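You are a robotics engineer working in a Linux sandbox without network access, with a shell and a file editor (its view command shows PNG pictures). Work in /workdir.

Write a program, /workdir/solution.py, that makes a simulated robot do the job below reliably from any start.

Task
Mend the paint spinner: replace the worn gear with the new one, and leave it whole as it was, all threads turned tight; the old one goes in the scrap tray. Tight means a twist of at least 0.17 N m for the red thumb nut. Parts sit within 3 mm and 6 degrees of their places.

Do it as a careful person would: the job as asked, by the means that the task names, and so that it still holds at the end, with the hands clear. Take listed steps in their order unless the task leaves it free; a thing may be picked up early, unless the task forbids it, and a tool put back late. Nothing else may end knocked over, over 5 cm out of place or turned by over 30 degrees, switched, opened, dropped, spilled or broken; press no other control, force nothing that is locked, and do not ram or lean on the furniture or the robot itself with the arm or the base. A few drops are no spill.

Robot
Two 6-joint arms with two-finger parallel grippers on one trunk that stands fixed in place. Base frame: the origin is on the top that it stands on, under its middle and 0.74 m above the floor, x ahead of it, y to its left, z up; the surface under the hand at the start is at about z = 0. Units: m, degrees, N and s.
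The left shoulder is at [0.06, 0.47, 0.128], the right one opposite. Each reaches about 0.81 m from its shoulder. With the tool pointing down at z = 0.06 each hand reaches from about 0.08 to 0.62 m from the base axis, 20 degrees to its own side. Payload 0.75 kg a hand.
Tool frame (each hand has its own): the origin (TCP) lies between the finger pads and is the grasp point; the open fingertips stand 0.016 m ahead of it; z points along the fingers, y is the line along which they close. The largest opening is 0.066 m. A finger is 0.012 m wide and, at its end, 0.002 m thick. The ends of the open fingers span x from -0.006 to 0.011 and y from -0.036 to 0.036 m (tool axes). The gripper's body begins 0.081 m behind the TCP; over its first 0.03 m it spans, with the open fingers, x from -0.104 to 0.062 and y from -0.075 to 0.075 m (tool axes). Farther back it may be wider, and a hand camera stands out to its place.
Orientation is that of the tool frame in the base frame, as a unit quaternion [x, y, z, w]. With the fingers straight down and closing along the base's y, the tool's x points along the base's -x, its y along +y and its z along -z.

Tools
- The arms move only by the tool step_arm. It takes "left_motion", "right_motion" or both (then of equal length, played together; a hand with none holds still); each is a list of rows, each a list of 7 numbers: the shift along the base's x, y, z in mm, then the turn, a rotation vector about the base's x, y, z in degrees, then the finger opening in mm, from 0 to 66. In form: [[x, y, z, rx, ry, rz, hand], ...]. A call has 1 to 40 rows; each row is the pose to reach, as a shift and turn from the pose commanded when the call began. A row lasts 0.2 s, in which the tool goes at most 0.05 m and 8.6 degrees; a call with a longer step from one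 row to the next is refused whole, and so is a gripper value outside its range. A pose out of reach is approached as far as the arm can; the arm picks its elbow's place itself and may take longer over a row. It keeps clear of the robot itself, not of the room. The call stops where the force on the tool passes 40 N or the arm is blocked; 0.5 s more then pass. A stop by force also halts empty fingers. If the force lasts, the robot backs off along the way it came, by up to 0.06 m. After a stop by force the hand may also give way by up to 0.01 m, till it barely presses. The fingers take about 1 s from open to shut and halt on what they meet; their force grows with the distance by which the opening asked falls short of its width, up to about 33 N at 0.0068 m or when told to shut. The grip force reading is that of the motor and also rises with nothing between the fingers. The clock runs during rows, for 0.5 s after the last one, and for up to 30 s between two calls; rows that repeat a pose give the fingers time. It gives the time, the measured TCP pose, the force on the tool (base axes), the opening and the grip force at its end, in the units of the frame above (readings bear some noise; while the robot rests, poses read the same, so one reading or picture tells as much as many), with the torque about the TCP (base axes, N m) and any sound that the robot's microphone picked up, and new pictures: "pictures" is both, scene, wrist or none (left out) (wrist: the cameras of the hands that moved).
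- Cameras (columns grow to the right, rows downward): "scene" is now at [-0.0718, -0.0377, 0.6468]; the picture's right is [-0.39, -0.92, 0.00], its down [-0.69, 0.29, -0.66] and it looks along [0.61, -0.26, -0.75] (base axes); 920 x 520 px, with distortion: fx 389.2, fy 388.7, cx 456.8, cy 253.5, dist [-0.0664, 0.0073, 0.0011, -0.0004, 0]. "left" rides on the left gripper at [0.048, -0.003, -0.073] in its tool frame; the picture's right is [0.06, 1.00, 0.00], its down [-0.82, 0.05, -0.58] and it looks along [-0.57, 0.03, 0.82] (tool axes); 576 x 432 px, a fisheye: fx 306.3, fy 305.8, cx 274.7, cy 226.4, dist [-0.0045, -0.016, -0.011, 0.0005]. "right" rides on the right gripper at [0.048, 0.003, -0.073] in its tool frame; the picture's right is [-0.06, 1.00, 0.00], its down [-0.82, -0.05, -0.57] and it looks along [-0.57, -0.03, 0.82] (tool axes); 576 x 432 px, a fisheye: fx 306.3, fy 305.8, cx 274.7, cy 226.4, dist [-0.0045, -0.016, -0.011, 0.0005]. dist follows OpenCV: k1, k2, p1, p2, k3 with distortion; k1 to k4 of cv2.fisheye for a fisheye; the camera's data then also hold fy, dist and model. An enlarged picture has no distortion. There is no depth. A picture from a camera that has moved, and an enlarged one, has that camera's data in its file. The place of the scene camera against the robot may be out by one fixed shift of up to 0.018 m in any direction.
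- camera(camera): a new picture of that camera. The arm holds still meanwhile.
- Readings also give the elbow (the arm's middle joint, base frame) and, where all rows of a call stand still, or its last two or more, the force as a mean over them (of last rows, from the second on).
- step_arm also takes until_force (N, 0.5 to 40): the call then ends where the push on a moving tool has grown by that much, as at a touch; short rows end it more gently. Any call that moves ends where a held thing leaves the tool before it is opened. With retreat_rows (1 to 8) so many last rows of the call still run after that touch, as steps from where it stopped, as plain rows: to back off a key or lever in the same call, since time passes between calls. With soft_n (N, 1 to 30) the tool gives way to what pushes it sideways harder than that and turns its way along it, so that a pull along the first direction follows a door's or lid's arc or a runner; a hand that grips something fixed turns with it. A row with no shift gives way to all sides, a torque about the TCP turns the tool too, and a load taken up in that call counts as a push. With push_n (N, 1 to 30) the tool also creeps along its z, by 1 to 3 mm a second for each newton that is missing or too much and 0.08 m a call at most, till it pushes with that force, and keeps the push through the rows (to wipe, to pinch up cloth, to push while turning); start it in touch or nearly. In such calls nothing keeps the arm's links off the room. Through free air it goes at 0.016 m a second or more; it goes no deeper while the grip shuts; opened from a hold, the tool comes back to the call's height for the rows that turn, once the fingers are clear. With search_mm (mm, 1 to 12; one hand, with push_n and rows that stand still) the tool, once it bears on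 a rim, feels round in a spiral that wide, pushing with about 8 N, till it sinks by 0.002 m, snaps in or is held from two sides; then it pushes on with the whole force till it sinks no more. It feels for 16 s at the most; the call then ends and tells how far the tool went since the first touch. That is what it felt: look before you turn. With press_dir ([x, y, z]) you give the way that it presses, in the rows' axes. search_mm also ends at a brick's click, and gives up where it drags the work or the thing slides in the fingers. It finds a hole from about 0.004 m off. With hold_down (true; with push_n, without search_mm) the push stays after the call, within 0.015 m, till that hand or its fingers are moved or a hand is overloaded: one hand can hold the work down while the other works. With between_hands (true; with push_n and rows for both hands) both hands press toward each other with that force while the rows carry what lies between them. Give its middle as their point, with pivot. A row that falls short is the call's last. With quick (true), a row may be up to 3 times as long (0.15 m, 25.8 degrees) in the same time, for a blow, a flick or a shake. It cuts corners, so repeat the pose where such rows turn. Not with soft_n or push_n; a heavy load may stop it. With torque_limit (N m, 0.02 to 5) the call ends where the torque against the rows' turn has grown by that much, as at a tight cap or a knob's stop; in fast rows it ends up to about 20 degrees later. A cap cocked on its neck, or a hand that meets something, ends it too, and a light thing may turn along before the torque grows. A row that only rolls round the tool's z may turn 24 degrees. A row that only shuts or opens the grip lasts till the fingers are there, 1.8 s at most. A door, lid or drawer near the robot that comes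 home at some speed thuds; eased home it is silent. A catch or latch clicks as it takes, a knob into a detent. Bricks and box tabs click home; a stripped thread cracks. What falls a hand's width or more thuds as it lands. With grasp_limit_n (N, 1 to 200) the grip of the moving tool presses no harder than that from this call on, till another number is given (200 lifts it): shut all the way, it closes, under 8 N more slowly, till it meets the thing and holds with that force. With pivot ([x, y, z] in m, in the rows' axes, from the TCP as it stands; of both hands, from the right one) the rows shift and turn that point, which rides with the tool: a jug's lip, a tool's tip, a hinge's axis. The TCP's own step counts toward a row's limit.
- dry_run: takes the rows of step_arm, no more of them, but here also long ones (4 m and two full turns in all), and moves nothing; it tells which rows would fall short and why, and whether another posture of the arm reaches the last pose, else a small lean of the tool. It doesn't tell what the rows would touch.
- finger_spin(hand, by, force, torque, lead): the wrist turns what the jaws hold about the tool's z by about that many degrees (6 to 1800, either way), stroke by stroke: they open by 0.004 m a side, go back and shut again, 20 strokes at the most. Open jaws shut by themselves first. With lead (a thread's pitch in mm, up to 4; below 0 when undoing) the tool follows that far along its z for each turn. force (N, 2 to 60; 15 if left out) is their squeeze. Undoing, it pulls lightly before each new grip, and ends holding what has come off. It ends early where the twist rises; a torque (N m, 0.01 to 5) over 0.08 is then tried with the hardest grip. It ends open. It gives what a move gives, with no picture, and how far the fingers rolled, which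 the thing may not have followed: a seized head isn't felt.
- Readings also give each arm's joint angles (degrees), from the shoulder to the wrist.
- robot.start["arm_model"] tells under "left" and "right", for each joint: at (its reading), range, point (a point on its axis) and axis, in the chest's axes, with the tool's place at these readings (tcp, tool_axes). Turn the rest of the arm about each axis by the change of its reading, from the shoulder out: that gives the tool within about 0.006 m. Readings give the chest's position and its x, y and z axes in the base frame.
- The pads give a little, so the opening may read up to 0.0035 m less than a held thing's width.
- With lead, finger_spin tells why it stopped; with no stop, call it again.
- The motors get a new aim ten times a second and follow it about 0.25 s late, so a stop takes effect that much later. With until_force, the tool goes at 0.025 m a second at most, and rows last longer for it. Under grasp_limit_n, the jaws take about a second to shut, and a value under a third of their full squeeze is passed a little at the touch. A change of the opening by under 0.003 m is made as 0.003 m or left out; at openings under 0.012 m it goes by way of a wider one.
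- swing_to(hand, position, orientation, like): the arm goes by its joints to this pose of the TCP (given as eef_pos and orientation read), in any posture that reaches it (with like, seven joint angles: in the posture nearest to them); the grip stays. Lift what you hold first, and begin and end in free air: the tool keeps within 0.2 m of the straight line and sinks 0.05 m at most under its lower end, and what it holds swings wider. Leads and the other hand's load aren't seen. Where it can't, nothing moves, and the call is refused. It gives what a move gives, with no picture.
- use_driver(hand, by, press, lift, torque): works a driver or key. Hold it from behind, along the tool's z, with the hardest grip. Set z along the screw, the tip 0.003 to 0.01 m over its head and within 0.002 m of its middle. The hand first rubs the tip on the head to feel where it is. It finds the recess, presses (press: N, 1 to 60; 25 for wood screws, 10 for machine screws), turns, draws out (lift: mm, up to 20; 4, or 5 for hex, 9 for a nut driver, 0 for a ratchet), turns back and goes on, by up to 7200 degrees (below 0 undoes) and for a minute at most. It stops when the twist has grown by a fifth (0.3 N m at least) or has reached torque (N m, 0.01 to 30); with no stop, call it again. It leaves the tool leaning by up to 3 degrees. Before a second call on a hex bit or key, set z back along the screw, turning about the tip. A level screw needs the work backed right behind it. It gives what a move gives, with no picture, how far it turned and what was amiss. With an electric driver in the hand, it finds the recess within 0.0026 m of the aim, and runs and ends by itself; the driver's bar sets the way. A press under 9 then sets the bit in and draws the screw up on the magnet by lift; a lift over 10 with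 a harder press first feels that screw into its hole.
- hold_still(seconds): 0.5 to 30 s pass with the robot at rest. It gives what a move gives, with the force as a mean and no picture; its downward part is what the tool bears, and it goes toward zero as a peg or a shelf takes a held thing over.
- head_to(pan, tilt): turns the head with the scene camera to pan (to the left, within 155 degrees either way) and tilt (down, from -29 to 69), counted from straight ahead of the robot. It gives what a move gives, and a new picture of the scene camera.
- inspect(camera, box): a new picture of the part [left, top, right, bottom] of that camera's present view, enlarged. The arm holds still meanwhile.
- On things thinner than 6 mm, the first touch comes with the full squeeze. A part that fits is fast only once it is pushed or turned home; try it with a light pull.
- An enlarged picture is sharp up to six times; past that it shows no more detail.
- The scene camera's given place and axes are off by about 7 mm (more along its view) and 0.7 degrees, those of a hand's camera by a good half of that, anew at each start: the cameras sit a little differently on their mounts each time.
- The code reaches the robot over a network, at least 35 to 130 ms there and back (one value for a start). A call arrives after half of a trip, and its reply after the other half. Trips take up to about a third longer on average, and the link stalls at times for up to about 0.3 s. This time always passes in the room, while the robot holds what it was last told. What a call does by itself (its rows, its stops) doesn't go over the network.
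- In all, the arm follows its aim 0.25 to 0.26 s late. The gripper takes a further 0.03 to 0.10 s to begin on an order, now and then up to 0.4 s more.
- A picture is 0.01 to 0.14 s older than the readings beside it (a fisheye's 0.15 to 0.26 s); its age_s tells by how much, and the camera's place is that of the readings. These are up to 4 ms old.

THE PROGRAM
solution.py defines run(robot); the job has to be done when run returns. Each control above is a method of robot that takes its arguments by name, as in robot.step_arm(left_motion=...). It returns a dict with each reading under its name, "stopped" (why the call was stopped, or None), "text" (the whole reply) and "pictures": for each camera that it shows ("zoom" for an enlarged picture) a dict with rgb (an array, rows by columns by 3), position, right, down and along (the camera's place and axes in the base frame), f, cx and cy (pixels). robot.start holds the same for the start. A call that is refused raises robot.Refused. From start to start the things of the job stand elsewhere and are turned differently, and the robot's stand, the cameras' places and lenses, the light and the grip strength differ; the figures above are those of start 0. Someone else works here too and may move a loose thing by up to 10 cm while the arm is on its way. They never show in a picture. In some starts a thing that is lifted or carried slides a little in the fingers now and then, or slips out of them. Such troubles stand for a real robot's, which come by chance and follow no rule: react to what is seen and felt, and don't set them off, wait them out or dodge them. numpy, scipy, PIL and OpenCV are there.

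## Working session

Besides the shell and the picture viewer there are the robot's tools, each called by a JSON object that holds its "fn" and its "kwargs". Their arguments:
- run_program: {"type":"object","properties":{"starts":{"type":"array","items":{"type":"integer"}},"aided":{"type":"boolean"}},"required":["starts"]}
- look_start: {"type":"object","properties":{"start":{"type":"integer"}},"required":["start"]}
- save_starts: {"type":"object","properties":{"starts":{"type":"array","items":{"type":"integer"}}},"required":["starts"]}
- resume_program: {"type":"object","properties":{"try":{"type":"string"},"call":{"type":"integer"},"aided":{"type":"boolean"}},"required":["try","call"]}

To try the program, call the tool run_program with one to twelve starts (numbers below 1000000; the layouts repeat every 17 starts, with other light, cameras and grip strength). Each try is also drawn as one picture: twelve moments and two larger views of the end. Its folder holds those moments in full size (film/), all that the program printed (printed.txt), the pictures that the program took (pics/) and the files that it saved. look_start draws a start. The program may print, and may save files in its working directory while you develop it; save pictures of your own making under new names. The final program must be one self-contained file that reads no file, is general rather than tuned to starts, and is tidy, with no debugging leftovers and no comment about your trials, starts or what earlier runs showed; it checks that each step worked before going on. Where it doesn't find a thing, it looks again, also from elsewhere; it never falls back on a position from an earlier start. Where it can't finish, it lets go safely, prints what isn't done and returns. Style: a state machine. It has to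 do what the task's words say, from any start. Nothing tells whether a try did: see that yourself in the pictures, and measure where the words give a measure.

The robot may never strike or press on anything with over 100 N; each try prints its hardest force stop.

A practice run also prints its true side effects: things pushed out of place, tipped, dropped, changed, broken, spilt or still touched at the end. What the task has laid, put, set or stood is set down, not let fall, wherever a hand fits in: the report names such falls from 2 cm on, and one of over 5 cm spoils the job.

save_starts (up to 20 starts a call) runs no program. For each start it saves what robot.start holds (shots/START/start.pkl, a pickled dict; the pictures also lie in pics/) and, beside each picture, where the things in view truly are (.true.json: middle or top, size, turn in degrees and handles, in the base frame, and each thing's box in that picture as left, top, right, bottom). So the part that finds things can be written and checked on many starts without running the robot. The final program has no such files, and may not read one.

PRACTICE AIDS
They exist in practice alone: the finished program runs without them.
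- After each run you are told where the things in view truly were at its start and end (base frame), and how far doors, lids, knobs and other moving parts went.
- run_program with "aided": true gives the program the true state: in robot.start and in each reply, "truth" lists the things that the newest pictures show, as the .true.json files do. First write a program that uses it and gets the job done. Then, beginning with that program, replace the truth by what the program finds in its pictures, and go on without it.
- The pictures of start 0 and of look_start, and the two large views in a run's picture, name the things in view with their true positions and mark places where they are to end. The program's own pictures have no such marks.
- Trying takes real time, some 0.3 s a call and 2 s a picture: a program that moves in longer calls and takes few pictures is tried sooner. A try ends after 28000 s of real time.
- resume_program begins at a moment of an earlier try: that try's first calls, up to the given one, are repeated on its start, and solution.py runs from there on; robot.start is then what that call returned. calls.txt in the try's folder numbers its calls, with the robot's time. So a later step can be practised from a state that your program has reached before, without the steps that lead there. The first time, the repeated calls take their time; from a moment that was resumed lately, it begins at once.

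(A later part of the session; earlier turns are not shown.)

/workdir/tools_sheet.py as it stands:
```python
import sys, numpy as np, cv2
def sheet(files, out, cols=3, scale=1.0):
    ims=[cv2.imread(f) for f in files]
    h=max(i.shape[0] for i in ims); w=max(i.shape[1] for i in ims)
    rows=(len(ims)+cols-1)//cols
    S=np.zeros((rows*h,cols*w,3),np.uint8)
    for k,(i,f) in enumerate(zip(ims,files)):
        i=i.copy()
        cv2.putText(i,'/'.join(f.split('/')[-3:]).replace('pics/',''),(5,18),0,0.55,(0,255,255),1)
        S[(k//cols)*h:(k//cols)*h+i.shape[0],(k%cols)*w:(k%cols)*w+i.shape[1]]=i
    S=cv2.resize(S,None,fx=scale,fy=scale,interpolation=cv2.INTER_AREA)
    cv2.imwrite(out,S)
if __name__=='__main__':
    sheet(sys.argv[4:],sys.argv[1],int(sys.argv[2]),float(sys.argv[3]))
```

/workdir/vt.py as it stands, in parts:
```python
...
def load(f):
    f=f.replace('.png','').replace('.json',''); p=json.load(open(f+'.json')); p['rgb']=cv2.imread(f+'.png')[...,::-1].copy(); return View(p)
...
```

```bash
cd /workdir; ls runs; for f in e10.py e11.py e12.py; do echo "---- $f"; cat $f; done; cat shots/0/pics/000_scene.true.json | head -150
```

```text
002_start0
003_start0
004_start0
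004_start3
004_start6
005_start0
005_start3
006_start0
007_start0
008_start0
009_start0
010_start0
010_start10
010_start3
010_start6
011_start0
011_start6
012_start0
012_start6
013_start0
013_start6
014_start0
015_start0
016_start0
---- e10.py
def run(robot):
    D=Dev(robot); R=Arm2(D,'right',robot.start); L=Arm2(D,'left',robot.start)
    L.swing(tool(250,300,200,150)); out=[]
    T=tool(300,-50,135,-100); R.swing(T)
    q=R.qg.copy(); qc=q-R.sag(q)
    R.send([R.K.fk(qc+np.array([.7,1.2,.9,.5,.6,.8])*(1-i/12)*(-1)**i) for i in range(13) for _ in (0,1)])
    for j,st in ((0,.1),(1,.2),(2,.15),(3,.08),(4,.08)):
        for k in list(range(1,10))+list(range(8,-10,-1))+[0]:
            d=np.zeros(6); d[j]=k*st
            R.send([R.K.fk(qc+d)]); out.append((j,qc+d,R.T(),rq(D.last,'right'),R.q()))
    pickle.dump(out,open('out.pkl','wb'))
---- e11.py
def run(robot):
    t0=time.time()
    D,S=restore(robot,'/workdir/runs/009_start0/ck_open.pkl',0); R=S['R']; B=S['B']; c=S['c']
    print(vec(B)); R.swing(B@tool(0,0,125,0))
    Z=[150,60,410,320]
    def take(T,opening,high,name,force=20):
        R.w=opening
        R.settle(up(T,high),it=2); R.pic()
        R.go(T,step=8); R.show('down'); R.pic(); R.pic(Z)
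        R.grip(0,grasp_limit_n=force); R.pic(Z)
        R.go(up(T,high),step=5,hold=2); R.show('lift'); R.pic(); R.pic(Z); tr(D,name,'base')
    def put(T,opening,high,name):
        G=R.goal.copy(); G[2,3]=high; R.go(G)
        G=T.copy(); G[2,3]=high; R.go(G,step=35)
        R.go(up(T,10)); R.go(up(T,-4),step=4,hold=1); R.show('set'); R.pic(Z); tr(D,name)
        R.grip(opening); R.go(up(T,60),hold=2); R.pic(); R.pic(Z); tr(D,name); R.go(G)
    take(B@tool(0,0,61,0),46,50,'bridge')
    put(tool(110,-90,13,-170),46,125,'bridge')
    R.go(B@tool(0,0,125,0),step=35,hold=2); R.pic(); R.pic(Z); scene_zoom(D,np.r_[c[:2],45],90)
    print('t',time.time()-t0)
    take(B@tool(0,0,56,0),40,65,'black')
    put(tool(420,-220,32,-95),40,125,'black')
    R.go(B@tool(33,0,115,0),step=35,hold=2); R.pic(); R.pic(Z); scene_zoom(D,np.r_[c[:2],45],90)
    print('t',time.time()-t0)
    take(B@tool(33,0,52,0),36,45,'worn')
    put(tool(303,-295,39,-95),36,110,'worn')
    R.w=66
    R.go(B@tool(33,0,115,0),step=35,hold=2); R.pic(); R.pic(Z); scene_zoom(D,np.r_[c[:2],45],90)
    R.go(B@tool(33,0,115,90),step=35,hold=2); R.pic(); R.pic(Z)
    R.go(B@tool(33,0,115,0),step=35,hold=2)
    checkpoint(D,'empty',S); print('t',time.time()-t0)
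---- e12.py
def run(robot):
    t0=time.time()
    D,S=restore(robot,'/workdir/runs/014_start0/ck_empty.pkl',0); R=S['R']; B=S['B']; c=S['c']
    out=[]
    def views(name,x,y,z,yaws,box):
        for yaw in yaws:
            R.go(tool(x,y,z,yaw),hold=2)
            out.append((name,R.T(),R.pic(),R.pic(box)))
    views('base',296,-79,115,(-170,-100,-30,20),[130,10,430,310])
    views('base',293,-113,85,(-100,),[130,10,430,310])
    R.go(tool(293,-113,125,-100));R.go(tool(440,-138,125,-100))
    views('white',440,-138,70,(-170,-100,-30,20),[200,110,360,270])
    views('white',440,-138,45,(-100,),[190,130,370,310])
    R.go(tool(440,-138,70,-100))
    views('black',421,-221,65,(-170,-100,-30,20),[190,100,370,280])
    R.go(tool(421,-221,125,-100));R.go(tool(110,-90,125,-170))
    views('bridge',110,-90,75,(-170,-100,-30),[110,20,450,360])
    views('nut',134,-16,50,(20,-30,-100),[220,140,340,260])
    R.go(tool(134,-16,125,-100))
    views('platter',83,-220,90,(-100,-30,20),[180,80,380,280])
    pickle.dump([(n,T,a.__dict__,b.__dict__) for n,T,a,b in out],open('out.pkl','wb'))
    print('t',time.time()-t0)
{"time_s": 0.0, "things": [{"name": "paint spinner base", "centre": [0.298, -0.077, 0.049], "size": [0.16, 0.16, 0.081], "yaw": -97.0, "tilt": 0, "foot_top_z": [0.008, 0.089], "box": [356, 309, 443, 374]}, {"name": "new gear", "centre": [0.44, -0.135, 0.019], "size": [0.042, 0.042, 0.021], "yaw": -151.0, "tilt": 0, "foot_top_z": [0.008, 0.029], "box": [396, 261, 417, 278]}, {"name": "grey platter", "centre": [0.298, -0.077, 0.068], "size": [0.16, 0.16, 0.02], "yaw": -97.0, "tilt": 0, "foot_top_z": [0.058, 0.078], "box": [351, 281, 443, 362]}, {"name": "red thumb nut", "centre": [0.298, -0.077, 0.085], "size": [0.025, 0.025, 0.014], "yaw": -97.0, "tilt": 0, "foot_top_z":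 [0.078, 0.092], "box": [388, 303, 403, 318]}, {"name": "spinner scrap", "top": [0.303, -0.295, 0.012], "size": [0.104, 0.104], "yaw": -70.0}, {"name": "scrap tray", "centre": [0.303, -0.295, 0.021], "size": [0.11, 0.11, 0.026], "yaw": -70.0, "tilt": 0, "foot_top_z": [0.008, 0.034], "box": [467, 258, 541, 324]}, {"name": "brown work board", "centre": [0.35, -0.132, 0.004], "size": [0.76, 0.3, 0.008], "yaw": -90.0, "tilt": 0, "foot_top_z": [0.0, 0.008], "box": [217, 207, 621, 458]}, {"name": "leaflet", "centre": [0.627, -0.014, 0.133], "size": [0.42, 0.193, 0.265], "yaw": -92.0, "tilt": 0, "foot_top_z": [0.0, 0.265], "box": [183, 98, 430, 287]}]}
```

View /workdir/start0/pics/000_scene.png

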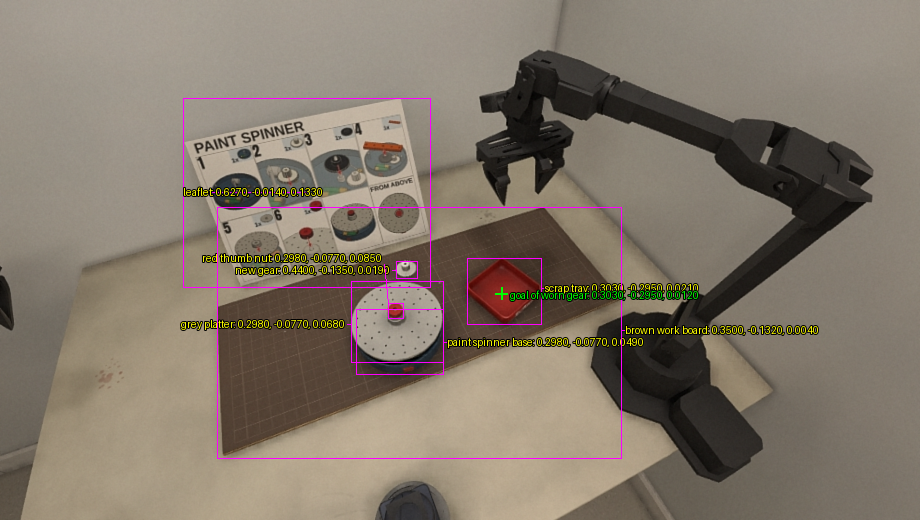

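```bash
cd /workdir; python3 - <<'E'
import json,pickle,numpy as np
for i in range(17):
    t={x['name']:x for x in json.load(open(f'shots/{i}/pics/000_scene.true.json'))['things']}
    st=pickle.load(open(f'shots/{i}/start.pkl','rb'))
    def f(n):
        c=np.array(t[n]['centre'][:2])*1000
        return '%s r%3d L%3d y%4d'%(c.round().astype(int),np.linalg.norm(c-[60,-470]),np.linalg.norm(c-[60,470]),t[n]['yaw'])
    print(i,'S',f('paint spinner base'),'| N',f('new gear'),'| T',f('scrap tray'),'| B',t.get('brown work board',{}).get('centre'),t.get('brown work board',{}).get('yaw'), np.round(st['left_eef_pos'],2), np.round(st['right_eef_pos'],2))
st=pickle.load(open(f'shots/0/start.pkl','rb')); print(st.keys()); print(st['arm_model']['right'])
E
python3 tools_sheet.py view/s.png 3 0.9 runs/014_start0/pics/170_zoom.png runs/014_start0/pics/197_zoom.png runs/014_start0/pics/224_zoom.png runs/009_start0/pics/134_zoom.png runs/009_start0/pics/106_zoom.png runs/009_start0/pics/151_zoom.png
```

```text
0 S [298 -77] r459 L596 y -97 | N [ 440 -135] r506 L714 y-151 | T [ 303 -295] r299 L802 y -70 | B [0.35, -0.132, 0.004] -90.0 [0.4  0.47 0.23] [ 0.34 -0.32  0.24]
1 S [408 -30] r560 L609 y -80 | N [ 396 -226] r415 L772 y-151 | T [ 371 -323] r343 L851 y -90 | B [0.353, -0.048, 0.004] -90.0 [0.28 0.07 0.27] [ 0.31 -0.17  0.27]
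2 S [308 -48] r489 L574 y -76 | N [458 -72] r562 L672 y  -5 | T [ 275 -300] r274 L799 y  49 | B [0.338, -0.069, 0.004] -90.0 [0.29 0.01 0.24] [ 0.32 -0.27  0.27]
3 S [397 -27] r556 L600 y -92 | N [ 400 -162] r458 L717 y -78 | T [ 370 -279] r364 L810 y -88 | B [0.342, -0.005, 0.004] -88.0 [0.35 0.05 0.24] [ 0.36 -0.28  0.27]
4 S [334 -30] r518 L570 y -90 | N [ 380 -195] r421 L737 y  74 | T [ 345 -384] r297 L900 y -91 | B [0.331, -0.109, 0.004] -91.0 [0.29 0.01 0.24] [ 0.31 -0.28  0.29]
5 S [324 -63] r485 L594 y -41 | N [ 406 -258] r405 L806 y -73 | T [ 353 -366] r310 L885 y -90 | B [0.331, -0.091, 0.004] -90.0 [0.29 0.02 0.24] [ 0.33 -0.37  0.28]
6 S [277  -9] r509 L525 y -58 | N [ 416 -181] r458 L741 y -28 | T [ 360 -306] r341 L831 y -88 | B [0.332, -0.032, 0.004] -88.0 [0.34 0.1  0.24] [ 0.28 -0.22  0.31]
7 S [361  34] r587 L529 y-102 | N [ 402 -108] r498 L671 y -93 | T [ 273 -184] r356 L687 y  11 | B [0.337, -0.05, 0.004] -92.0 [0.33 0.12 0.27] [ 0.32 -0.15  0.24]
8 S [308 -44] r492 L570 y -92 | N [435 -18] r587 L615 y  69 | T [ 335 -288] r329 L806 y -36 | B [0.349, -0.055, 0.004] -89.0 [0.29 0.02 0.24] [ 0.32 -0.31  0.31]
9 S [377  34] r595 L539 y -76 | N [ 352 -132] r446 L669 y  94 | T [ 249 -232] r303 L726 y -21 | B [0.328, -0.039, 0.004] -94.0 [0.32 0.16 0.24] [ 0.27 -0.1   0.29]
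10 S [271 -68] r454 L577 y -88 | N [ 429 -192] r462 L757 y-115 | T [ 363 -376] r317 L898 y -87 | B None None [0.39 0.47 0.2 ] [ 0.35 -0.43  0.33]
11 S [361  11] r567 L548 y-115 | N [ 336 -131] r437 L661 y 173 | T [ 304 -275] r312 L783 y 174 | B [0.347, -0.029, 0.004] -91.0 [0.28 0.07 0.29] [ 0.32 -0.15  0.24]
12 S [301 -31] r500 L555 y -61 | N [ 338 -251] r353 L772 y  -6 | T [ 348 -362] r307 L880 y -89 | B [0.325, -0.088, 0.004] -89.0 [0.29 0.03 0.26] [ 0.37 -0.36  0.24]
13 S [378 -43] r532 L603 y-103 | N [ 380 -246] r390 L784 y -66 | T [ 356 -370] r312 L890 y -91 | B [0.342, -0.095, 0.004] -91.0 [0.29 0.01 0.24] [ 0.28 -0.22  0.32]
14 S [363 -27] r536 L582 y -69 | N [ 356 -191] r406 L724 y 104 | T [ 313 -328] r290 L837 y   4 | B [0.322, -0.083, 0.004] -87.0 [0.35 0.06 0.24] [ 0.3  -0.18  0.28]
15 S [305  -2] r528 L531 y-125 | N [ 417 -163] r470 L726 y-171 | T [ 347 -344] r313 L863 y -91 | B [0.331, -0.069, 0.004] -91.0 [0.34 0.09 0.24] [ 0.35 -0.23  0.24]
16 S [381  10] r577 L560 y -69 | N [ 332 -159] r413 L685 y -79 | T [ 353 -276] r351 L801 y 118 | B [0.345, -0.035, 0.004] -91.0 [0.34 0.09 0.24] [ 0.32 -0.15  0.24]
dict_keys(['stopped', 'text', 'clock', 'left_eef_pos', 'left_orientation', 'left_ft_force', 'left_wrist_torque', 'left_width', 'left_gripper_force', 'left_joint angles', 'left_elbow', 'right_eef_pos', 'right_orientation', 'right_ft_force', 'right_wrist_torque', 'right_width', 'right_gripper_force', 'right_joint angles', 'right_elbow', 'chest position', 'chest axes', 'head pan, tilt', 'pictures', 'arm_model'])
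{'at': [27.34, -7.41, 0.0, 96.34, 0.0, 92.14, 27.21], 'range': [[-175.0, 175.0], [-104.0, 70.0], [0.0, 0.0], [2.0, 178.0], [-175.0, 175.0], [-105.0, 126.0], [-175.0, 175.0]], 'point': [[0.06, -0.47, -0.048], [0.06, -0.47, 0.0], [0.06, -0.47, 0.0], [0.0781, -0.4606, 0.3052], [0.2557, -0.3688, 0.3089], [0.3445, -0.3229, 0.3108], [0.3428, -0.3238, 0.2061]], 'axis': [[0.0, 0.0, 1.0], [-0.4593, 0.8883, 0.0], [0.0, 0.0, 0.0], [-0.4593, 0.8883, 0.0], [0.8881, 0.4593, 0.0186], [-0.4593, 0.8883, 0.0], [-0.0167, -0.0087, -0.9998]], 'slides': [False, False, False, False, False, False, False], 'tcp': [0.3413, -0.3246, 0.1111], 'tool_axes': [[-0.9999, -0.0015, 0.0159], [-0.0016, 1.0, -0.0086], [-0.0159, -0.0087, -0.9998]]}
```

View /workdir/view/s.png

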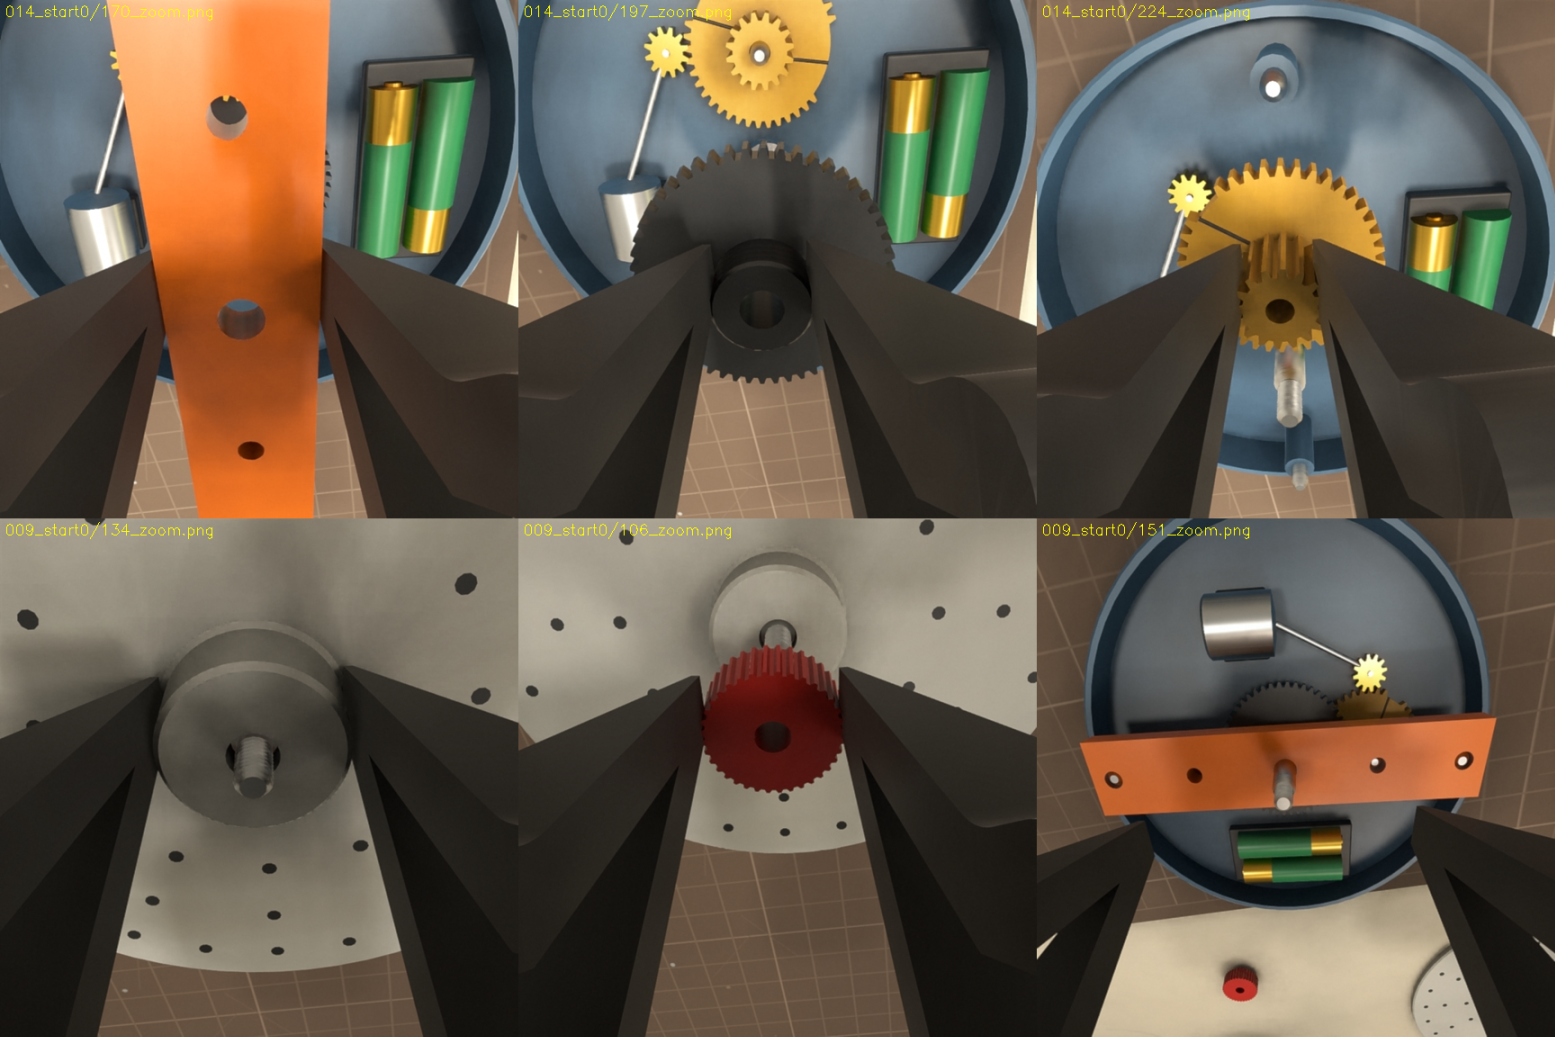

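```bash
cd /workdir; cat e5.py e6.py e7.py 2>/dev/null | head -90; ls runs/009_start0 runs/008_start0 | head -30; cut -c1-230 runs/009_start0/printed.txt | head -70
```

```text
def run(robot):
    t0=time.time()
    D,S=restore(robot,'/workdir/runs/006_start0/ck_nut.pkl',0); R=S['R']; B=S['B']; c=S['c']
    D.last=D.call('hold_still',seconds=0.5)
    R.grip(36,n=2); print('t',time.time()-t0)
    roll(R,-180); print('t',time.time()-t0)
    R.pic([150,100,400,350]); print('t',time.time()-t0)
    for k in range(2):
        R.grip(0,n=1,grasp_limit_n=30); print('t',time.time()-t0)
        roll(R,160,0.6); tr(D,'red thumb nut','paint spinner base','grey platter'); print('t',time.time()-t0)
        roll(R,150,0.6); tr(D,'red thumb nut','paint spinner base','grey platter')
        R.pic([150,100,400,350]); tr(D,'red thumb nut','paint spinner base','grey platter')
        R.grip(36,n=1)
        roll(R,-310); print('t',time.time()-t0)
        R.pic([150,100,400,350]); tr(D,'red thumb nut','paint spinner base','grey platter')
    checkpoint(D,'nut2',S)
    D.save()
def run(robot):
    t0=time.time()
    D,S=restore(robot,'/workdir/runs/007_start0/ck_nut2.pkl',0); R=S['R']; B=S['B']; c=S['c']
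    D.last=D.call('hold_still',seconds=0.5)
    for k in range(8):
        R.grip(0,n=1,grasp_limit_n=20); print('t',time.time()-t0)
        r=roll(R,310,1.2,step=24); print('t',time.time()-t0, [l for l in r['text'].split('\n') if 'sound' in l or 'heard' in l])
        R.pic([150,100,400,350]); tr(D,'red thumb nut','paint spinner base')
        checkpoint(D,'nut3_%d'%k,S)
        if D.truth['red thumb nut']['foot_top_z'][0]>0.0865: break
        R.grip(32,n=1)
        try: roll(R,-310,step=63,quick=True)
        except robot.Refused as e: print('refused',e); roll(R,-310,step=24)
        print('t',time.time()-t0)
        R.pic([150,100,400,350]); tr(D,'red thumb nut')
    D.save()
def run(robot):
    t0=time.time()
    D,S=restore(robot,'/workdir/runs/008_start0/ck_nut3_6.pkl',0); R=S['R']; B=S['B']; c=S['c']
    D.last=D.call('hold_still',seconds=0.5)
    R.send(R.line(add(R.C,np.r_[0,0,25,0,0,0]),5)); R.show('lift'); print('t',time.time()-t0)
    roll(R,-130,step=24)
    R.pic([150,100,400,350]); tr(D,'red thumb nut')
    setdown(R,130,-20,18,-95,130,'red thumb nut',44); print('t',time.time()-t0)
    R.go(tool(130,-20,130,-95)); R.w=46
    R.settle(B@tool(0,0,112,0),it=2); R.pic(); R.pic([150,100,400,350]);scene_zoom(D,np.r_[c[:2],75])
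    R.settle(B@tool(0,0,80,0),step=8)
    R.grip(0,n=1,grasp_limit_n=25); R.pic(); R.pic([150,100,400,350])
    checkpoint(D,'plat',S); print('t',time.time()-t0)
    R.send(R.line(add(R.C,np.r_[0,0,50,0,0,0]),5)+[add(R.C,np.r_[0,0,50,0,0,0])]*2); R.show('lift'); R.pic(); tr(D,'grey platter','paint spinner base')
    setdown(R,80,-220,22,-95,135,'grey platter',50); print('t',time.time()-t0)
    scene_zoom(D,np.r_[c[:2],45],90); print(D.truth)
    R.go(tool(80,-220,130,-95)); R.w=66
    for dy in (90,0):
        R.go(B@tool(0,0,125,dy),hold=3); R.pic(); R.pic([130,20,430,320])
    checkpoint(D,'open',S); print('t',time.time()-t0)
    D.save()
runs/008_start0:
calls.txt
ck_nut3_0.pkl
ck_nut3_1.pkl
ck_nut3_2.pkl
ck_nut3_3.pkl
ck_nut3_4.pkl
ck_nut3_5.pkl
ck_nut3_6.pkl
ck_nut3_7.pkl
film
film.png
log.pkl
pics
printed.txt
solution.py

runs/009_start0:
calls.txt
ck_open.pkl
ck_plat.pkl
film
film.png
log.pkl
pics
printed.txt
solution.py
lift 81 127.0 [297.9 -77.8 127.3] cmd-read [-1.56  0.18  8.15  0.84 -0.62  0.21] F [0.7, -1.1, -4.5] T [0.07, -0.12, -0.04] w 0.0237 19.0 None
t 21.457252025604248
roll -130 q7 -22.5 82 128.8 [298.1 -77.5 130. ] cmd-read [-1.76 -0.12  5.45  0.49 -0.35 -0.51] F [1.6, 2.0, -2.7] T [0.06, -0.1, 0.08] w 0.0237 18.5 None
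   truth red thumb nut ([0.298, -0.075, 0.112], 33.0, 4, [0.104, 0.12])
above 85 132.3 [134.6 -18.7  37.3] cmd-read [-4.6  -1.3  -7.3  -0.87  0.6   0.43] F [1.1, 0.3, 3.4] T [-0.09, 0.08, 0.06] w 0.0237 18.6 None
down 87 133.2 [134.7 -18.1  34.2] cmd-read [-4.7  -1.9  -7.2  -0.79  0.52  0.43] F [0.6, 0.7, 3.8] T [-0.1, 0.06, 0.03] w 0.0237 18.4 None
down 88 134.1 [134.5 -18.5  31.1] cmd-read [-4.5  -1.5  -7.1  -0.87  0.6   0.43] F [0.7, 1.9, 2.1] T [-0.1, 0.09, 0.04] w 0.0237 18.7 None
down 89 134.9 [134.4 -18.7  28.2] cmd-read [-4.4  -1.3  -7.2  -0.87  0.6   0.43] F [0.2, 1.0, 4.2] T [-0.12, 0.06, 0.07] w 0.0237 18.4 None
down 90 135.7 [134.1 -18.7  24.3] cmd-read [-4.1  -1.3  -6.3  -0.71  0.59  0.43] F [0.7, -0.8, 5.5] T [-0.09, 0.08, 0.06] w 0.0237 18.9 None
down 91 136.5 [134.3 -18.4  24. ] cmd-read [-4.3  -1.6  -9.   -0.87  0.6   0.27] F [1.4, 3.4, 8.7] T [-0.16, 0.1, 0.07] w 0.0236 18.3 None
   truth red thumb nut ([0.134, -0.014, 0.007], 36.0, 1, [0.0, 0.014])
grip 93 137.6 [133.9 -19.5  20.1] cmd-read [-3.9  -0.5  -5.1  -0.7   0.76  0.27] F [0.7, 2.8, 1.3] T [-0.06, 0.07, -0.03] w 0.0437 0.0 None
   truth red thumb nut ([0.134, -0.014, 0.007], 36.0, 0, [0.0, 0.014])
t 64.7452654838562
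settle 98 [-1.68 -2.22 -2.44 -0.29  0.31 -0.01]
settle 99 [ 0.12 -0.62  1.46 -0.07  0.05 -0.09]
settle 104 [ 1.66  1.93  1.16  0.23 -0.3   0.07]
settle 105 [ 0.26 -0.37 -0.54 -0.07  0.05 -0.09]
grip 106 157.1 [297.9 -78.   83. ] cmd-read [-1.42  0.29 -0.56 -0.09  0.1   0.14] F [2.3, 3.3, 0.5] T [0.01, 0.08, 0.08] w 0.0315 22.8 None
CHECKPOINT plat 108
t 126.82659888267517
lift 109 160.3 [296.4 -79.6 121.1] cmd-read [ 0.08  1.89 11.34  1.32 -0.5  -0.12] F [0.5, 1.6, -6.4] T [0.15, 0.03, 0.05] w 0.0315 22.5 None
   truth grey platter ([0.297, -0.078, 0.108], -95.0, 3, [0.094, 0.123])
   truth paint spinner base ([0.298, -0.077, 0.049], -97.0, 0, [0.008, 0.089])
above 112 164.4 [  82.5 -220.5   42.9] cmd-read [-2.5   0.5  -8.9  -0.86  0.76  0.52] F [0.9, 0.7, 1.2] T [-0.12, 0.1, 0.02] w 0.0315 22.8 None
down 114 165.3 [  82.5 -219.7   40.1] cmd-read [-2.5  -0.3  -9.1  -0.94  0.85  0.52] F [0.6, 0.9, 1.4] T [-0.1, 0.03, 0.02] w 0.0315 22.9 None
   truth grey platter ([0.082, -0.218, 0.028], -91.0, 1, [0.016, 0.039])
grip 116 166.4 [  82.7 -219.9   39.7] cmd-read [-2.7  -0.1  -8.7  -0.94  0.85  0.52] F [0.4, 1.9, 3.2] T [-0.13, 0.08, -0.09] w 0.0505 0.1 None
   truth grey platter ([0.083, -0.218, 0.01], -91.0, 0, [0.0, 0.02])
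t 182.77319192886353
{'paint spinner base': {'name': 'paint spinner base', 'centre': [0.298, -0.077, 0.049], 'size': [0.16, 0.16, 0.081], 'yaw': -97.0, 'tilt': 0, 'foot_top_z': [0.008, 0.089]}, 'new gear': {'name': 'new gear', 'centre': [0.44, -0.135,
CHECKPOINT open 127
t 207.1688711643219
```

```bash
cd /workdir; cut -c1-200 runs/007_start0/printed.txt | head -40; cut -c1-200 runs/008_start0/printed.txt | head -34; python3 - <<'E'
import pickle
L=pickle.load(open('runs/008_start0/log.pkl','rb'))
print(L[2]['text']); print(L[2].keys())
E
```

```text
grip 23 41.1 [297.2 -77.7 100.1] cmd-read [-0.8   0.29 -0.45  0.1  -0.08  0.14] F [-2.7, -4.3, -2.2] T [0.07, -0.12, 0.04] w 0.0362 0.0 None
t 9.903937339782715
roll -180 q7 157.5 24 43.5 [297.5 -77.2 100.4] cmd-read [-1.1  -0.21 -0.75  0.03  0.02 -0.6 ] F [0.1, -1.2, -1.6] T [-0.04, -0.05, 0.07] w 0.0362 0.0 None
t 13.772029399871826
t 15.381122827529907
grip 26 44.9 [297.7 -77.3 100.4] cmd-read [-1.3  -0.11 -0.75 -0.05  0.1  -0.11] F [-2.2, -3.8, 0.2] T [0.1, -0.23, 0.11] w 0.0238 33.0 None
t 19.49319553375244
roll 160 q7 -0.9 27 47.0 [297.5 -78.3 100.8] cmd-read [-1.11  0.88 -0.55  0.27  0.02  0.99] F [-0.2, 0.1, 1.9] T [0.12, -0.02, -0.11] w 0.0238 32.9 None
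   truth red thumb nut ([0.298, -0.077, 0.085], 62.0, 0, [0.078, 0.092])
   truth paint spinner base ([0.298, -0.077, 0.049], -97.0, 0, [0.008, 0.089])
   truth grey platter ([0.298, -0.077, 0.068], -97.0, 0, [0.058, 0.078])
t 36.51201105117798
roll 150 q7 -151.1 28 49.2 [298.3 -77.5 101. ] cmd-read [-1.91  0.07 -0.15 -0.07  0.08  0.94] F [-0.8, -3.4, -2.9] T [0.29, -0.01, -0.08] w 0.0238 32.9 None
   truth red thumb nut ([0.298, -0.077, 0.086], -148.0, 0, [0.079, 0.093])
   truth paint spinner base ([0.298, -0.077, 0.049], -97.0, 0, [0.008, 0.089])
   truth grey platter ([0.298, -0.077, 0.068], -97.0, 0, [0.058, 0.078])
   truth red thumb nut ([0.298, -0.077, 0.086], -148.0, 0, [0.079, 0.093])
   truth paint spinner base ([0.298, -0.077, 0.049], -97.0, 0, [0.008, 0.089])
   truth grey platter ([0.298, -0.077, 0.068], -97.0, 0, [0.058, 0.078])
grip 30 50.4 [298.  -77.6 101.1] cmd-read [-1.61  0.17 -0.25 -0.04 -0.03  0.21] F [-0.1, -1.6, -1.4] T [0.02, -0.12, -0.05] w 0.0358 0.0 None
roll -310 q7 157.4 31 54.2 [297.9 -77.9 101.3] cmd-read [-1.51  0.47 -0.45  0.03  0.02 -0.6 ] F [-0.9, -0.8, -0.2] T [-0.06, -0.05, 0.08] w 0.0358 0.0 None
t 65.96309876441956
   truth red thumb nut ([0.298, -0.077, 0.086], -147.0, 0, [0.079, 0.093])
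   truth paint spinner base ([0.298, -0.077, 0.049], -97.0, 0, [0.008, 0.089])
   truth grey platter ([0.298, -0.077, 0.068], -97.0, 0, [0.058, 0.078])
grip 33 55.3 [297.8 -77.9 101.3] cmd-read [-1.41  0.47 -0.45  0.1  -0.08 -0.03] F [-1.4, -3.3, -0.3] T [0.08, -0.1, 0.15] w 0.0237 32.7 None
t 72.47922277450562
roll 160 q7 -0.8 34 57.5 [297.7 -77.8 101.7] cmd-read [-1.31  0.36 -0.25 -0.04  0.1   1.15] F [-3.4, -6.7, -3.9] T [0.26, 0.1, -0.12] w 0.0237 32.5 None
   truth red thumb nut ([0.298, -0.077, 0.086], 11.0, 0, [0.079, 0.093])
   truth paint spinner base ([0.298, -0.077, 0.049], -97.0, 0, [0.008, 0.089])
   truth grey platter ([0.298, -0.077, 0.068], -97.0, 0, [0.058, 0.078])
t 90.2264153957367
roll 150 q7 -151.0 35 59.7 [297.6 -77.8 102.1] cmd-read [-1.22  0.34 -0.05  0.07 -0.    0.94] F [2.6, 3.6, 2.6] T [0.0, 0.3, -0.08] w 0.0237 33.0 None
   truth red thumb nut ([0.298, -0.077, 0.087], 161.0, 0, [0.08, 0.094])
   truth paint spinner base ([0.298, -0.077, 0.049], -97.0, 0, [0.008, 0.089])
   truth grey platter ([0.298, -0.077, 0.068], -97.0, 0, [0.058, 0.078])
   truth red thumb nut ([0.298, -0.077, 0.087], 162.0, 0, [0.08, 0.094])
   truth paint spinner base ([0.298, -0.077, 0.049], -97.0, 0, [0.008, 0.089])
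   truth grey platter ([0.298, -0.077, 0.068], -97.0, 0, [0.058, 0.078])
grip 37 61.2 [297.5 -77.8 102.2] cmd-read [-1.12  0.34 -0.15 -0.04 -0.03  0.68] F [0.8, 2.2, 0.6] T [-0.13, -0.02, -0.01] w 0.0357 0.0 None
grip 41 67.4 [297.5 -77.5 102.6] cmd-read [-1.12  0.04 -0.55 -0.12  0.19  0.14] F [-1.3, -2.7, -0.1] T [0.09, -0.2, 0.03] w 0.0234 19.5 None
t 6.7430267333984375
roll 310 q7 -151.1 42 70.6 [298.6 -77.1 103.3] cmd-read [-2.22 -0.38 -0.05 -0.24  0.27  0.94] F [0.1, -0.5, -4.2] T [0.01, -0.01, -0.08] w 0.0225 19.2 None
t 30.717348098754883 []
   truth red thumb nut ([0.298, -0.077, 0.088], 105.0, 0, [0.08, 0.095])
   truth paint spinner base ([0.298, -0.077, 0.049], -97.0, 0, [0.008, 0.089])
CHECKPOINT nut3_0 43
grip 44 71.7 [298.1 -77.4 103.3] cmd-read [-1.72 -0.08 -0.05 -0.18  0.05  0.35] F [0.5, 0.7, -1.5] T [0.04, -0.08, -0.07] w 0.0325 0.0 None
refused row 1 steps farther than a row can; nothing moved
roll -310 q7 157.5 45 75.0 [297.6 -77.2 103.5] cmd-read [-1.22 -0.28 -0.25 -0.21  0.12 -0.6 ] F [-0.4, -2.3, -1.5] T [-0.03, -0.06, 0.08] w 0.0325 0.1 None
t 43.49082565307617
   truth red thumb nut ([0.298, -0.077, 0.088], 105.0, 0, [0.081, 0.095])
grip 47 76.5 [297.8 -77.3 103.5] cmd-read [-1.42 -0.18 -0.25 -0.13  0.03 -0.11] F [-1.5, -2.8, 0.1] T [0.15, 0.12, 0.08] w 0.0223 17.9 None
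t 50.88566994667053
roll 310 q7 -151.2 48 79.8 [298.4 -77.5 104.4] cmd-read [-2.03 -0.    0.05 -0.1   0.19  0.83] F [-1.7, -3.9, 0.0] T [0.12, -0.03, -0.07] w 0.0223 17.8 None
t 75.2302348613739 []
   truth red thumb nut ([0.298, -0.077, 0.088], 54.0, 0, [0.081, 0.095])
   truth paint spinner base ([0.298, -0.077, 0.049], -97.0, 0, [0.008, 0.089])
CHECKPOINT nut3_1 49
grip 50 81.0 [298.1 -77.5 104.5] cmd-read [-1.73 -0.   -0.05 -0.07  0.08  0.35] F [-2.0, -2.6, -1.5] T [0.03, -0.1, -0.01] w 0.0324 0.1 None
refused row 1 steps farther than a row can; nothing moved
roll -310 q7 157.3 51 84.3 [298.2 -77.5 104.7] cmd-read [-1.83 -0.   -0.25 -0.12  0.19 -0.76] F [1.0, 2.5, -0.9] T [-0.07, -0.05, 0.11] w 0.0324 0.0 None
t 86.42664098739624
   truth red thumb nut ([0.298, -0.077, 0.088], 54.0, 0, [0.081, 0.095])
grip 53 85.8 [298.  -77.4 104.8] cmd-read [-1.63 -0.1  -0.35 -0.05  0.1  -0.02] F [0.9, 1.3, -1.1] T [-0.1, 0.05, 0.09] w 0.0229 17.1 None
t 93.31249690055847
roll 310 q7 -151.1 54 89.0 [298.3 -77.7 105.6] cmd-read [-1.93  0.17  0.05  0.04  0.11  0.94] F [-4.6, -7.3, -6.5] T [0.17, -0.14, -0.06] w 0.0226 20.2 None
t 112.60175466537476 []
   truth red thumb nut ([0.298, -0.077, 0.089], 4.0, 0, [0.082, 0.096])
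   truth paint spinner base ([0.298, -0.077, 0.049], -97.0, 0, [0.008, 0.089])
CHECKPOINT nut3_2 55
grip 56 90.1 [298.1 -76.6 105.6] cmd-read [-1.73 -0.93  0.05 -0.18  0.05  0.32] F [2.1, 4.4, 0.6] T [-0.15, 0.02, -0.03] w 0.0316 0.1 None
refused row 1 steps farther than a row can; nothing moved
roll -310 q7 157.5 57 93.4 [298.2 -76.5 105.8] cmd-read [-1.83 -1.03 -0.15 -0.21  0.12 -0.51] F [1.6, 1.7, -1.3] T [0.04, -0.07, 0.05] w 0.0316 0.1 None
clock: 70.6
left_eef_pos: [0.3951, 0.4676, 0.2317]
left_orientation: [0.001, 1.0, 0.001, -0.01]
left_ft_force: [-0.2, -0.6, 0.2]
left_wrist_torque: [-0.01, -0.01, -0.04]
left_width: 0.066
left_gripper_force: 0.1
left_joint angles: [0.5, -3.9, 0.0, 93.9, -0.1, 91.1, 0.3]
left_elbow: [0.0992, 0.4698, 0.4311]
right_eef_pos: [0.2986, -0.0771, 0.1033]
right_orientation: [0.967, 0.255, -0.003, 0.0]
right_ft_force: [0.1, -0.5, -4.2]
right_wrist_torque: [0.01, -0.01, -0.08]
right_width: 0.0225
right_gripper_force: 19.2
right_joint angles: [58.6, 22.8, 0.0, 82.4, 0.2, 75.0, -151.1]
right_elbow: [0.1489, -0.3238, 0.382]
right joints allow a turn about the tool's z of: [320.0, -20.0]
chest position: [-0.0001, 0.0, 0.1279]
chest axes: [[1.0, 0.0, 0.0], [0.0, 1.0, 0.0], [0.0, 0.0, 1.0]]
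head pan, tilt: [-23.1, 48.4]
dict_keys(['stopped', 'text', 'clock', 'left_eef_pos', 'left_orientation', 'left_ft_force', 'left_wrist_torque', 'left_width', 'left_gripper_force', 'left_joint angles', 'left_elbow', 'right_eef_pos', 'right_orientation', 'right_ft_force', 'right_wrist_torque', 'right_width', 'right_gripper_force', 'right_joint angles', 'right_elbow', "right joints allow a turn about the tool's z of", 'chest position', 'chest axes', 'head pan, tilt', 'truth', 'pictures', 'n', 'call', 'tag', 'kw'])
```

```bash
cd /workdir; for r in 004_start0 004_start3 004_start6 005_start0 005_start3 006_start0 010_start0 010_start3 010_start6 010_start10; do echo "== $r"; grep -v settle runs/$r/printed.txt | cut -c1-200 | head -12; done; tail -30 runs/010_start0/solution.py; cat a2.py | head -60
```

```text
== 004_start0
goto left 1 err [ 2.  -0.6  2.9] [ 0.46 -0.34 -0.23] None [6.0, -1.2, 2.3] [26.8, -16.7, 0.0, 102.8, -0.4, 93.8, 26.6]
goto right 2 err [ 1.3 -4.8 -4.1] [-0.09  1.14 -0.87] None [-4.7, -8.8, -2.3] [57.9, 21.1, 0.0, 79.6, 0.9, 79.9, -24.4]
goto right 3 err [1.1 0.5 0.5] [0.33 0.14 0.19] None [-4.8, -8.3, -2.2] [58.6, 21.2, 0.0, 78.5, 0.3, 80.1, -24.7]
== 004_start3
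goto left 1 err [ 1.  -1.4  5.8] [-0.57  0.23  0.11] None [5.2, -3.8, 2.4] [26.2, -16.8, 0.0, 102.3, 0.7, 94.3, 26.3]
goto right 2 err [-1.2 -3.5 -3.9] [-0.46  1.47 -0.75] None [-9.1, -13.1, -2.9] [52.3, 47.3, 0.0, 34.5, 0.9, 99.5, -34.9]
goto right 3 err [ 1.   0.8 -0.1] [ 0.16  0.16 -0.11] None [-9.6, -13.6, -3.9] [52.6, 47.5, 0.0, 33.3, 0.2, 99.1, -35.3]
== 004_start6
goto left 1 err [-0.3 -1.3  5.5] [-0.46 -0.23  0.11] None [4.9, -3.2, 2.1] [26.6, -17.2, 0.0, 102.9, 0.4, 93.9, 26.6]
goto right 2 err [-2.1 -4.2 -3.9] [-1.51  1.76 -0.92] None [-6.1, -12.9, -3.3] [64.4, 32.8, 0.0, 60.5, 0.9, 88.8, -56.7]
goto right 3 err [ 0.7  2.  -4.2] [-0.19  0.37  0.51] None [2.2, 3.8, -0.2] [64.7, 32.9, 0.0, 60.4, 0.2, 87.0, -57.8]
== 005_start0
goto left 1 err [ 2.3 -0.4  3. ] [ 0.46 -0.34 -0.23] None [6.3, -1.4, 2.7] [26.8, -16.7, 0.0, 102.8, -0.5, 93.8, 26.5]
none [-0.02  1.17 -0.48  0.05  1.06 -0.24 -0.78 -1.24 -6.81] [0.31 0.61 0.37 0.17 0.13 0.33 1.75 1.7  3.89]
d8x1 [-0.01  1.1  -0.41 -0.04  1.   -0.23 -0.6  -1.52 -6.67] [0.06 0.22 0.15 0.07 0.18 0.07 0.59 0.32 1.76]
d16x1 [ 0.02  1.04 -0.47 -0.11  0.96 -0.17 -0.45 -1.08 -5.88] [0.04 0.18 0.16 0.08 0.08 0.09 0.51 0.78 1.11]
d8x2 [-0.01  1.04 -0.21 -0.06  0.89 -0.08 -0.84 -1.96 -7.21] [0.07 0.07 0.09 0.09 0.12 0.11 0.58 0.7  0.57]
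d16x2 [-0.07  0.95 -0.39 -0.01  0.99 -0.07 -0.38 -1.73 -5.65] [0.06 0.1  0.12 0.04 0.12 0.11 0.45 0.71 0.73]
== 005_start3
goto left 1 err [ 1.  -1.4  5.8] [-0.57  0.23  0.11] None [5.2, -3.8, 2.4] [26.2, -16.8, 0.0, 102.3, 0.7, 94.3, 26.3]
none [ 0.06  1.5  -0.91 -0.02  1.14 -0.42 -1.26 -0.9  -9.82] [0.28 1.04 1.44 0.17 0.87 0.44 2.16 1.55 5.85]
d8x1 [  0.02   2.22  -2.09   0.05   1.77  -0.24  -1.    -0.7  -10.94] [0.12 0.95 1.85 0.07 0.96 0.19 0.97 1.18 3.46]
d16x1 [ 0.    1.43 -0.96 -0.01  1.15 -0.32 -0.81 -1.13 -8.99] [0.06 1.07 2.33 0.09 1.34 0.06 0.52 1.01 3.62]
d8x2 [-0.18 -0.43  2.56 -0.03 -1.06 -0.41 -0.43 -3.65 -8.96] [0.07 0.55 1.05 0.11 0.52 0.18 1.02 0.82 1.79]
d16x2 [-0.17 -0.27  2.03 -0.01 -0.71 -0.43 -0.28 -3.23 -7.74] [0.05 0.16 1.2  0.09 0.7  0.09 0.48 0.66 4.93]
== 006_start0
handeye [-0.35  1.2  -0.19  0.39 -0.28 -0.08] res [-0.57  0.48 -1.08 -0.25 -0.1  -0.17 -0.59 -0.46 -0.13  0.04 -0.32  0.25  1.16 -0.02  1.21  0.2   0.42 -0.08 -0.09  0.3  -0.05  0.64 -0.46 -0.13]
platter [296.46 -78.05  64.06  -0.75   0.23 -99.58]
grip 18 37.6 [297.5 -77.1 100. ] cmd-read [-1.1  -0.31 -0.35 -0.12  0.19  0.14] F [-2.0, -3.5, -0.2] T [0.11, -0.19, 0.06] w 0.0241 16.2 None
CHECKPOINT nut 21
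clock: 130.3
left_eef_pos: [0.3954, 0.4677, 0.2318]
left_orientation: [0.001, 1.0, 0.001, -0.009]
left_ft_force: [-1.1, -0.1, 0.1]
left_mean force: [-0.43, -0.04, -0.26]
left_wrist_torque: [-0.02, 0.0, 0.01]
left_width: 0.066
left_gripper_force: 0.1
== 010_start0
swing 1.6 [ 1.4   1.1  -4.5   0.74  0.99  0.2 ] None
swing 3.0 [-2.1  -4.2  -8.3  -1.38  0.93 -0.39] None
(300, -80, 160) q [ 58.38  20.2   75.39  -0.02  84.45 -21.66] band [ 0.38  0.6   0.26  0.06 -0.    0.09] mid [-0.06 -1.03 -0.73  0.13  0.15 -0.02]
   [ 0.15 -0.09  0.08 -0.09 -0.09  0.15]
   [ 0.07 -0.18  0.19 -0.19 -0.21  0.07]
   [ 0.07 -0.23  0.27 -0.29 -0.34  0.07]
   [ 0.23 -0.04  0.12 -0.38 -0.12  0.07]
   [ 0.17 -0.05  0.1  -0.41 -0.33  0.16]
   [ 0.25 -0.17  0.23 -0.5  -0.44  0.24]
   [ 0.19 -0.22  0.41 -0.09 -0.23  0.12]
   [ 0.09 -0.18  0.53 -0.16 -0.39  0.01]
   [ 0.05 -0.27  0.64 -0.26 -0.5  -0.02]
== 010_start3
swing 2.5 [ 0.   -0.6  -4.4   0.82  0.85  0.2 ] None
swing 4.0 [-1.3  -3.8  -8.   -1.07  0.74 -0.55] None
(300, -80, 160) q [ 58.4   20.22  75.34  -0.02  84.5  -21.65] band [0.34 0.7  0.32 0.15 0.05 0.28] mid [-0.02 -1.02 -0.64  0.07  0.07  0.11]
   [ 0.1   0.01 -0.06 -0.09 -0.06  0.1 ]
   [ 0.18 -0.15  0.16 -0.19 -0.21  0.18]
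   [ 0.09 -0.19  0.22  0.08 -0.33  0.04]
   [ 0.12  0.02 -0.13  0.02  0.18 -0.02]
   [ 0.11  0.01 -0.09 -0.08  0.05 -0.03]
   [ 0.04  0.01 -0.15  0.07  0.05 -0.13]
   [ 0.07 -0.13  0.01 -0.02 -0.07 -0.17]
   [ 0.07 -0.01  0.02 -0.05 -0.08 -0.11]
   [ 0.08 -0.14  0.19  0.07 -0.29 -0.2 ]
== 010_start6
swing 1.9 [-0.9  -1.5  -4.3   0.68  0.77 -0.27] None
swing 3.6 [-1.5  -4.8  -8.5  -1.54  0.95 -0.71] None
(300, -80, 160) q [ 58.39  20.18  75.41  -0.01  84.45 -21.66] band [0.22 0.74 0.68 0.21 0.35 0.35] mid [ 0.09 -0.97 -0.91 -0.13  0.22  0.12]
   [-0.06  0.16 -0.26  0.08  0.18 -0.01]
   [-0.1   0.07 -0.17 -0.01  0.08 -0.05]
   [-0.15 -0.02 -0.06  0.14 -0.01 -0.2 ]
   [-0.05 -0.09  0.12  0.05 -0.21 -0.03]
   [ 0.01  0.12  0.05  0.06 -0.12 -0.06]
   [-0.01  0.09  0.1  -0.04 -0.24 -0.07]
   [ 0.01  0.22 -0.13  0.08  0.05 -0.17]
   [ 0.09  0.08  0.01 -0.01 -0.05 -0.09]
   [-0.07  0.04 -0.08  0.1   0.27  0.13]
== 010_start10
swing 1.6 [ 0.8  -0.1  -3.6   0.76  0.63 -0.13] None
swing 3.3 [-2.2  -3.9  -7.9  -1.15  0.83 -0.55] None
(300, -80, 160) q [ 58.38  20.2   75.41  -0.01  84.43 -21.66] band [ 0.28  0.82  0.41  0.14 -0.02  0.43] mid [-0.16 -1.29 -0.29  0.12 -0.22 -0.24]
   [ 0.1   0.07 -0.01 -0.16 -0.02  0.11]
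   [ 0.04 -0.01  0.1  -0.26 -0.14  0.04]
   [ 0.    0.56 -0.7  -0.07  0.49 -0.02]
   [ 0.08  0.5  -0.66 -0.16  0.41  0.05]
   [ 0.16  0.42 -0.5  -0.26  0.23  0.13]
   [ 0.19  0.3  -0.37 -0.13  0.05  0.54]
   [ 0.14  0.31 -0.38 -0.19  0.07  0.49]
   [ 0.2   0.56 -0.69 -0.15  0.46  0.36]
   [ 0.16  0.44 -0.51 -0.06  0.13  0.3 ]
    for k in range(9):
        A.send([add(A.C,np.r_[0,0,-3,0,0,0])]); A.show('down')
        if A.C[2,3]-A.bias[2]-A.T()[2,3]<-9: break
    A.pic(); tr(A.D,name)
    A.grip(opening,n=1)
    A.go(tool(x,y,z+50,yaw),hold=2); A.pic(); A.pic([150,50,400,300]); tr(A.D,name)
def run(robot):
    D=Dev(robot); R=Arm(D,'right',robot.start); L=Arm(D,'left',robot.start)
    out=[]
    def swing(A,T):
        r=D.call('swing_to',hand=A.h,position=[float(x) for x in T[:3,3]/1000],orientation=[float(x) for x in Rot.from_matrix(T[:3,:3]).as_quat()]); A.C=T.copy(); print('swing',r['clock'],diff(A.T(),T),r['stopped'])
    def goq(A,q,n=1,hold=0,tag=''):
        q0=A.K.ik(A.C,A.q())
        A.send([A.K.fk(q0+(q-q0)*k/n) for k in range(1,n+1)]+[A.K.fk(q)]*hold)
        out.append((A.h,tag,q.copy(),A.q(),D.last[A.h+'_ft_force'])); return q-A.q()
    swing(L,tool(250,300,200,150))
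    for A,ps in ((R,((300,-80,160),(380,-30,140),(100,-220,80),(120,0,80))),(L,((350,30,150),))):
        if A is L: R.go(tool(250,-300,200,-120))
        for i,p in enumerate(ps):
            T=tool(*p,-100 if A is R else 100)
            if i==0: swing(A,T)
            else: A.go(tool(p[0],p[1],140,-100)); A.go(T)
            q=A.K.ik(T,A.q()); u=np.array([1,1,-1,1,1,1.])
            goq(A,q-2*u,2); a=goq(A,q,3,tag='up'); goq(A,q+2*u,2); b=goq(A,q,3,tag='dn')
            print(p,'q',q,'band',(a-b)/2*u,'mid',(a+b)/2)
            if i==0:
                for k in range(1,13): e=goq(A,q-0.1*k*u,tag='fine'); print('  ',e-b)
                for k in range(0,4): e=goq(A,q-1.2*u+(a-b)+0.15*k*u,tag='rev'); print('  r',e-a)
    pickle.dump(out,open('out.pkl','wb'))
    D.save()
from cam import *
from kin import *
import pickle,glob,sys
np.set_printoptions(precision=2,suppress=True,linewidth=170)
for st in (0,3):
    run=f'runs/005_start{st}'
    L=pickle.load(open(run+'/log.pkl','rb')); s=pickle.load(open(f'shots/{st}/start.pkl','rb'))
    t=[t for t in json.load(open(f'shots/{st}/pics/000_scene.true.json'))['things'] if t['name']=='grey platter'][0]
    c0=np.array(t['centre'][:2])*1000
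    pics=sorted(glob.glob(run+'/pics/*_right.png'))[1:]
    recs=[r for r in L if 'right' in r['pictures']]
    print('start',st)
    out=[]
    for f,r in zip(pics,recs):
        c=load(f); T,ok,d,e=fit_dots(c,c0,13)
        W=c.T@T; a=np.degrees(np.arctan2(W[1,0],W[0,0])); T=T@se3([0,0,0,0,0,30*round((t['yaw']-a)/30)])
        Tc=se3([*c0,62,0,0,t['yaw']])@inv(T)
        Tt=rpose(r,'right'); X=inv(Tt)@c.T
        print(f"{r['tag']:9s}",ok.sum(),round(e,2),diff(Tc@inv(X),Tt),rq(r,'right'))
        out.append((r['tag'],Tc,c.T,Tt,rq(r,'right'),e))
    pickle.dump(out,open(f'view/cal{st}.pkl','wb'))
```

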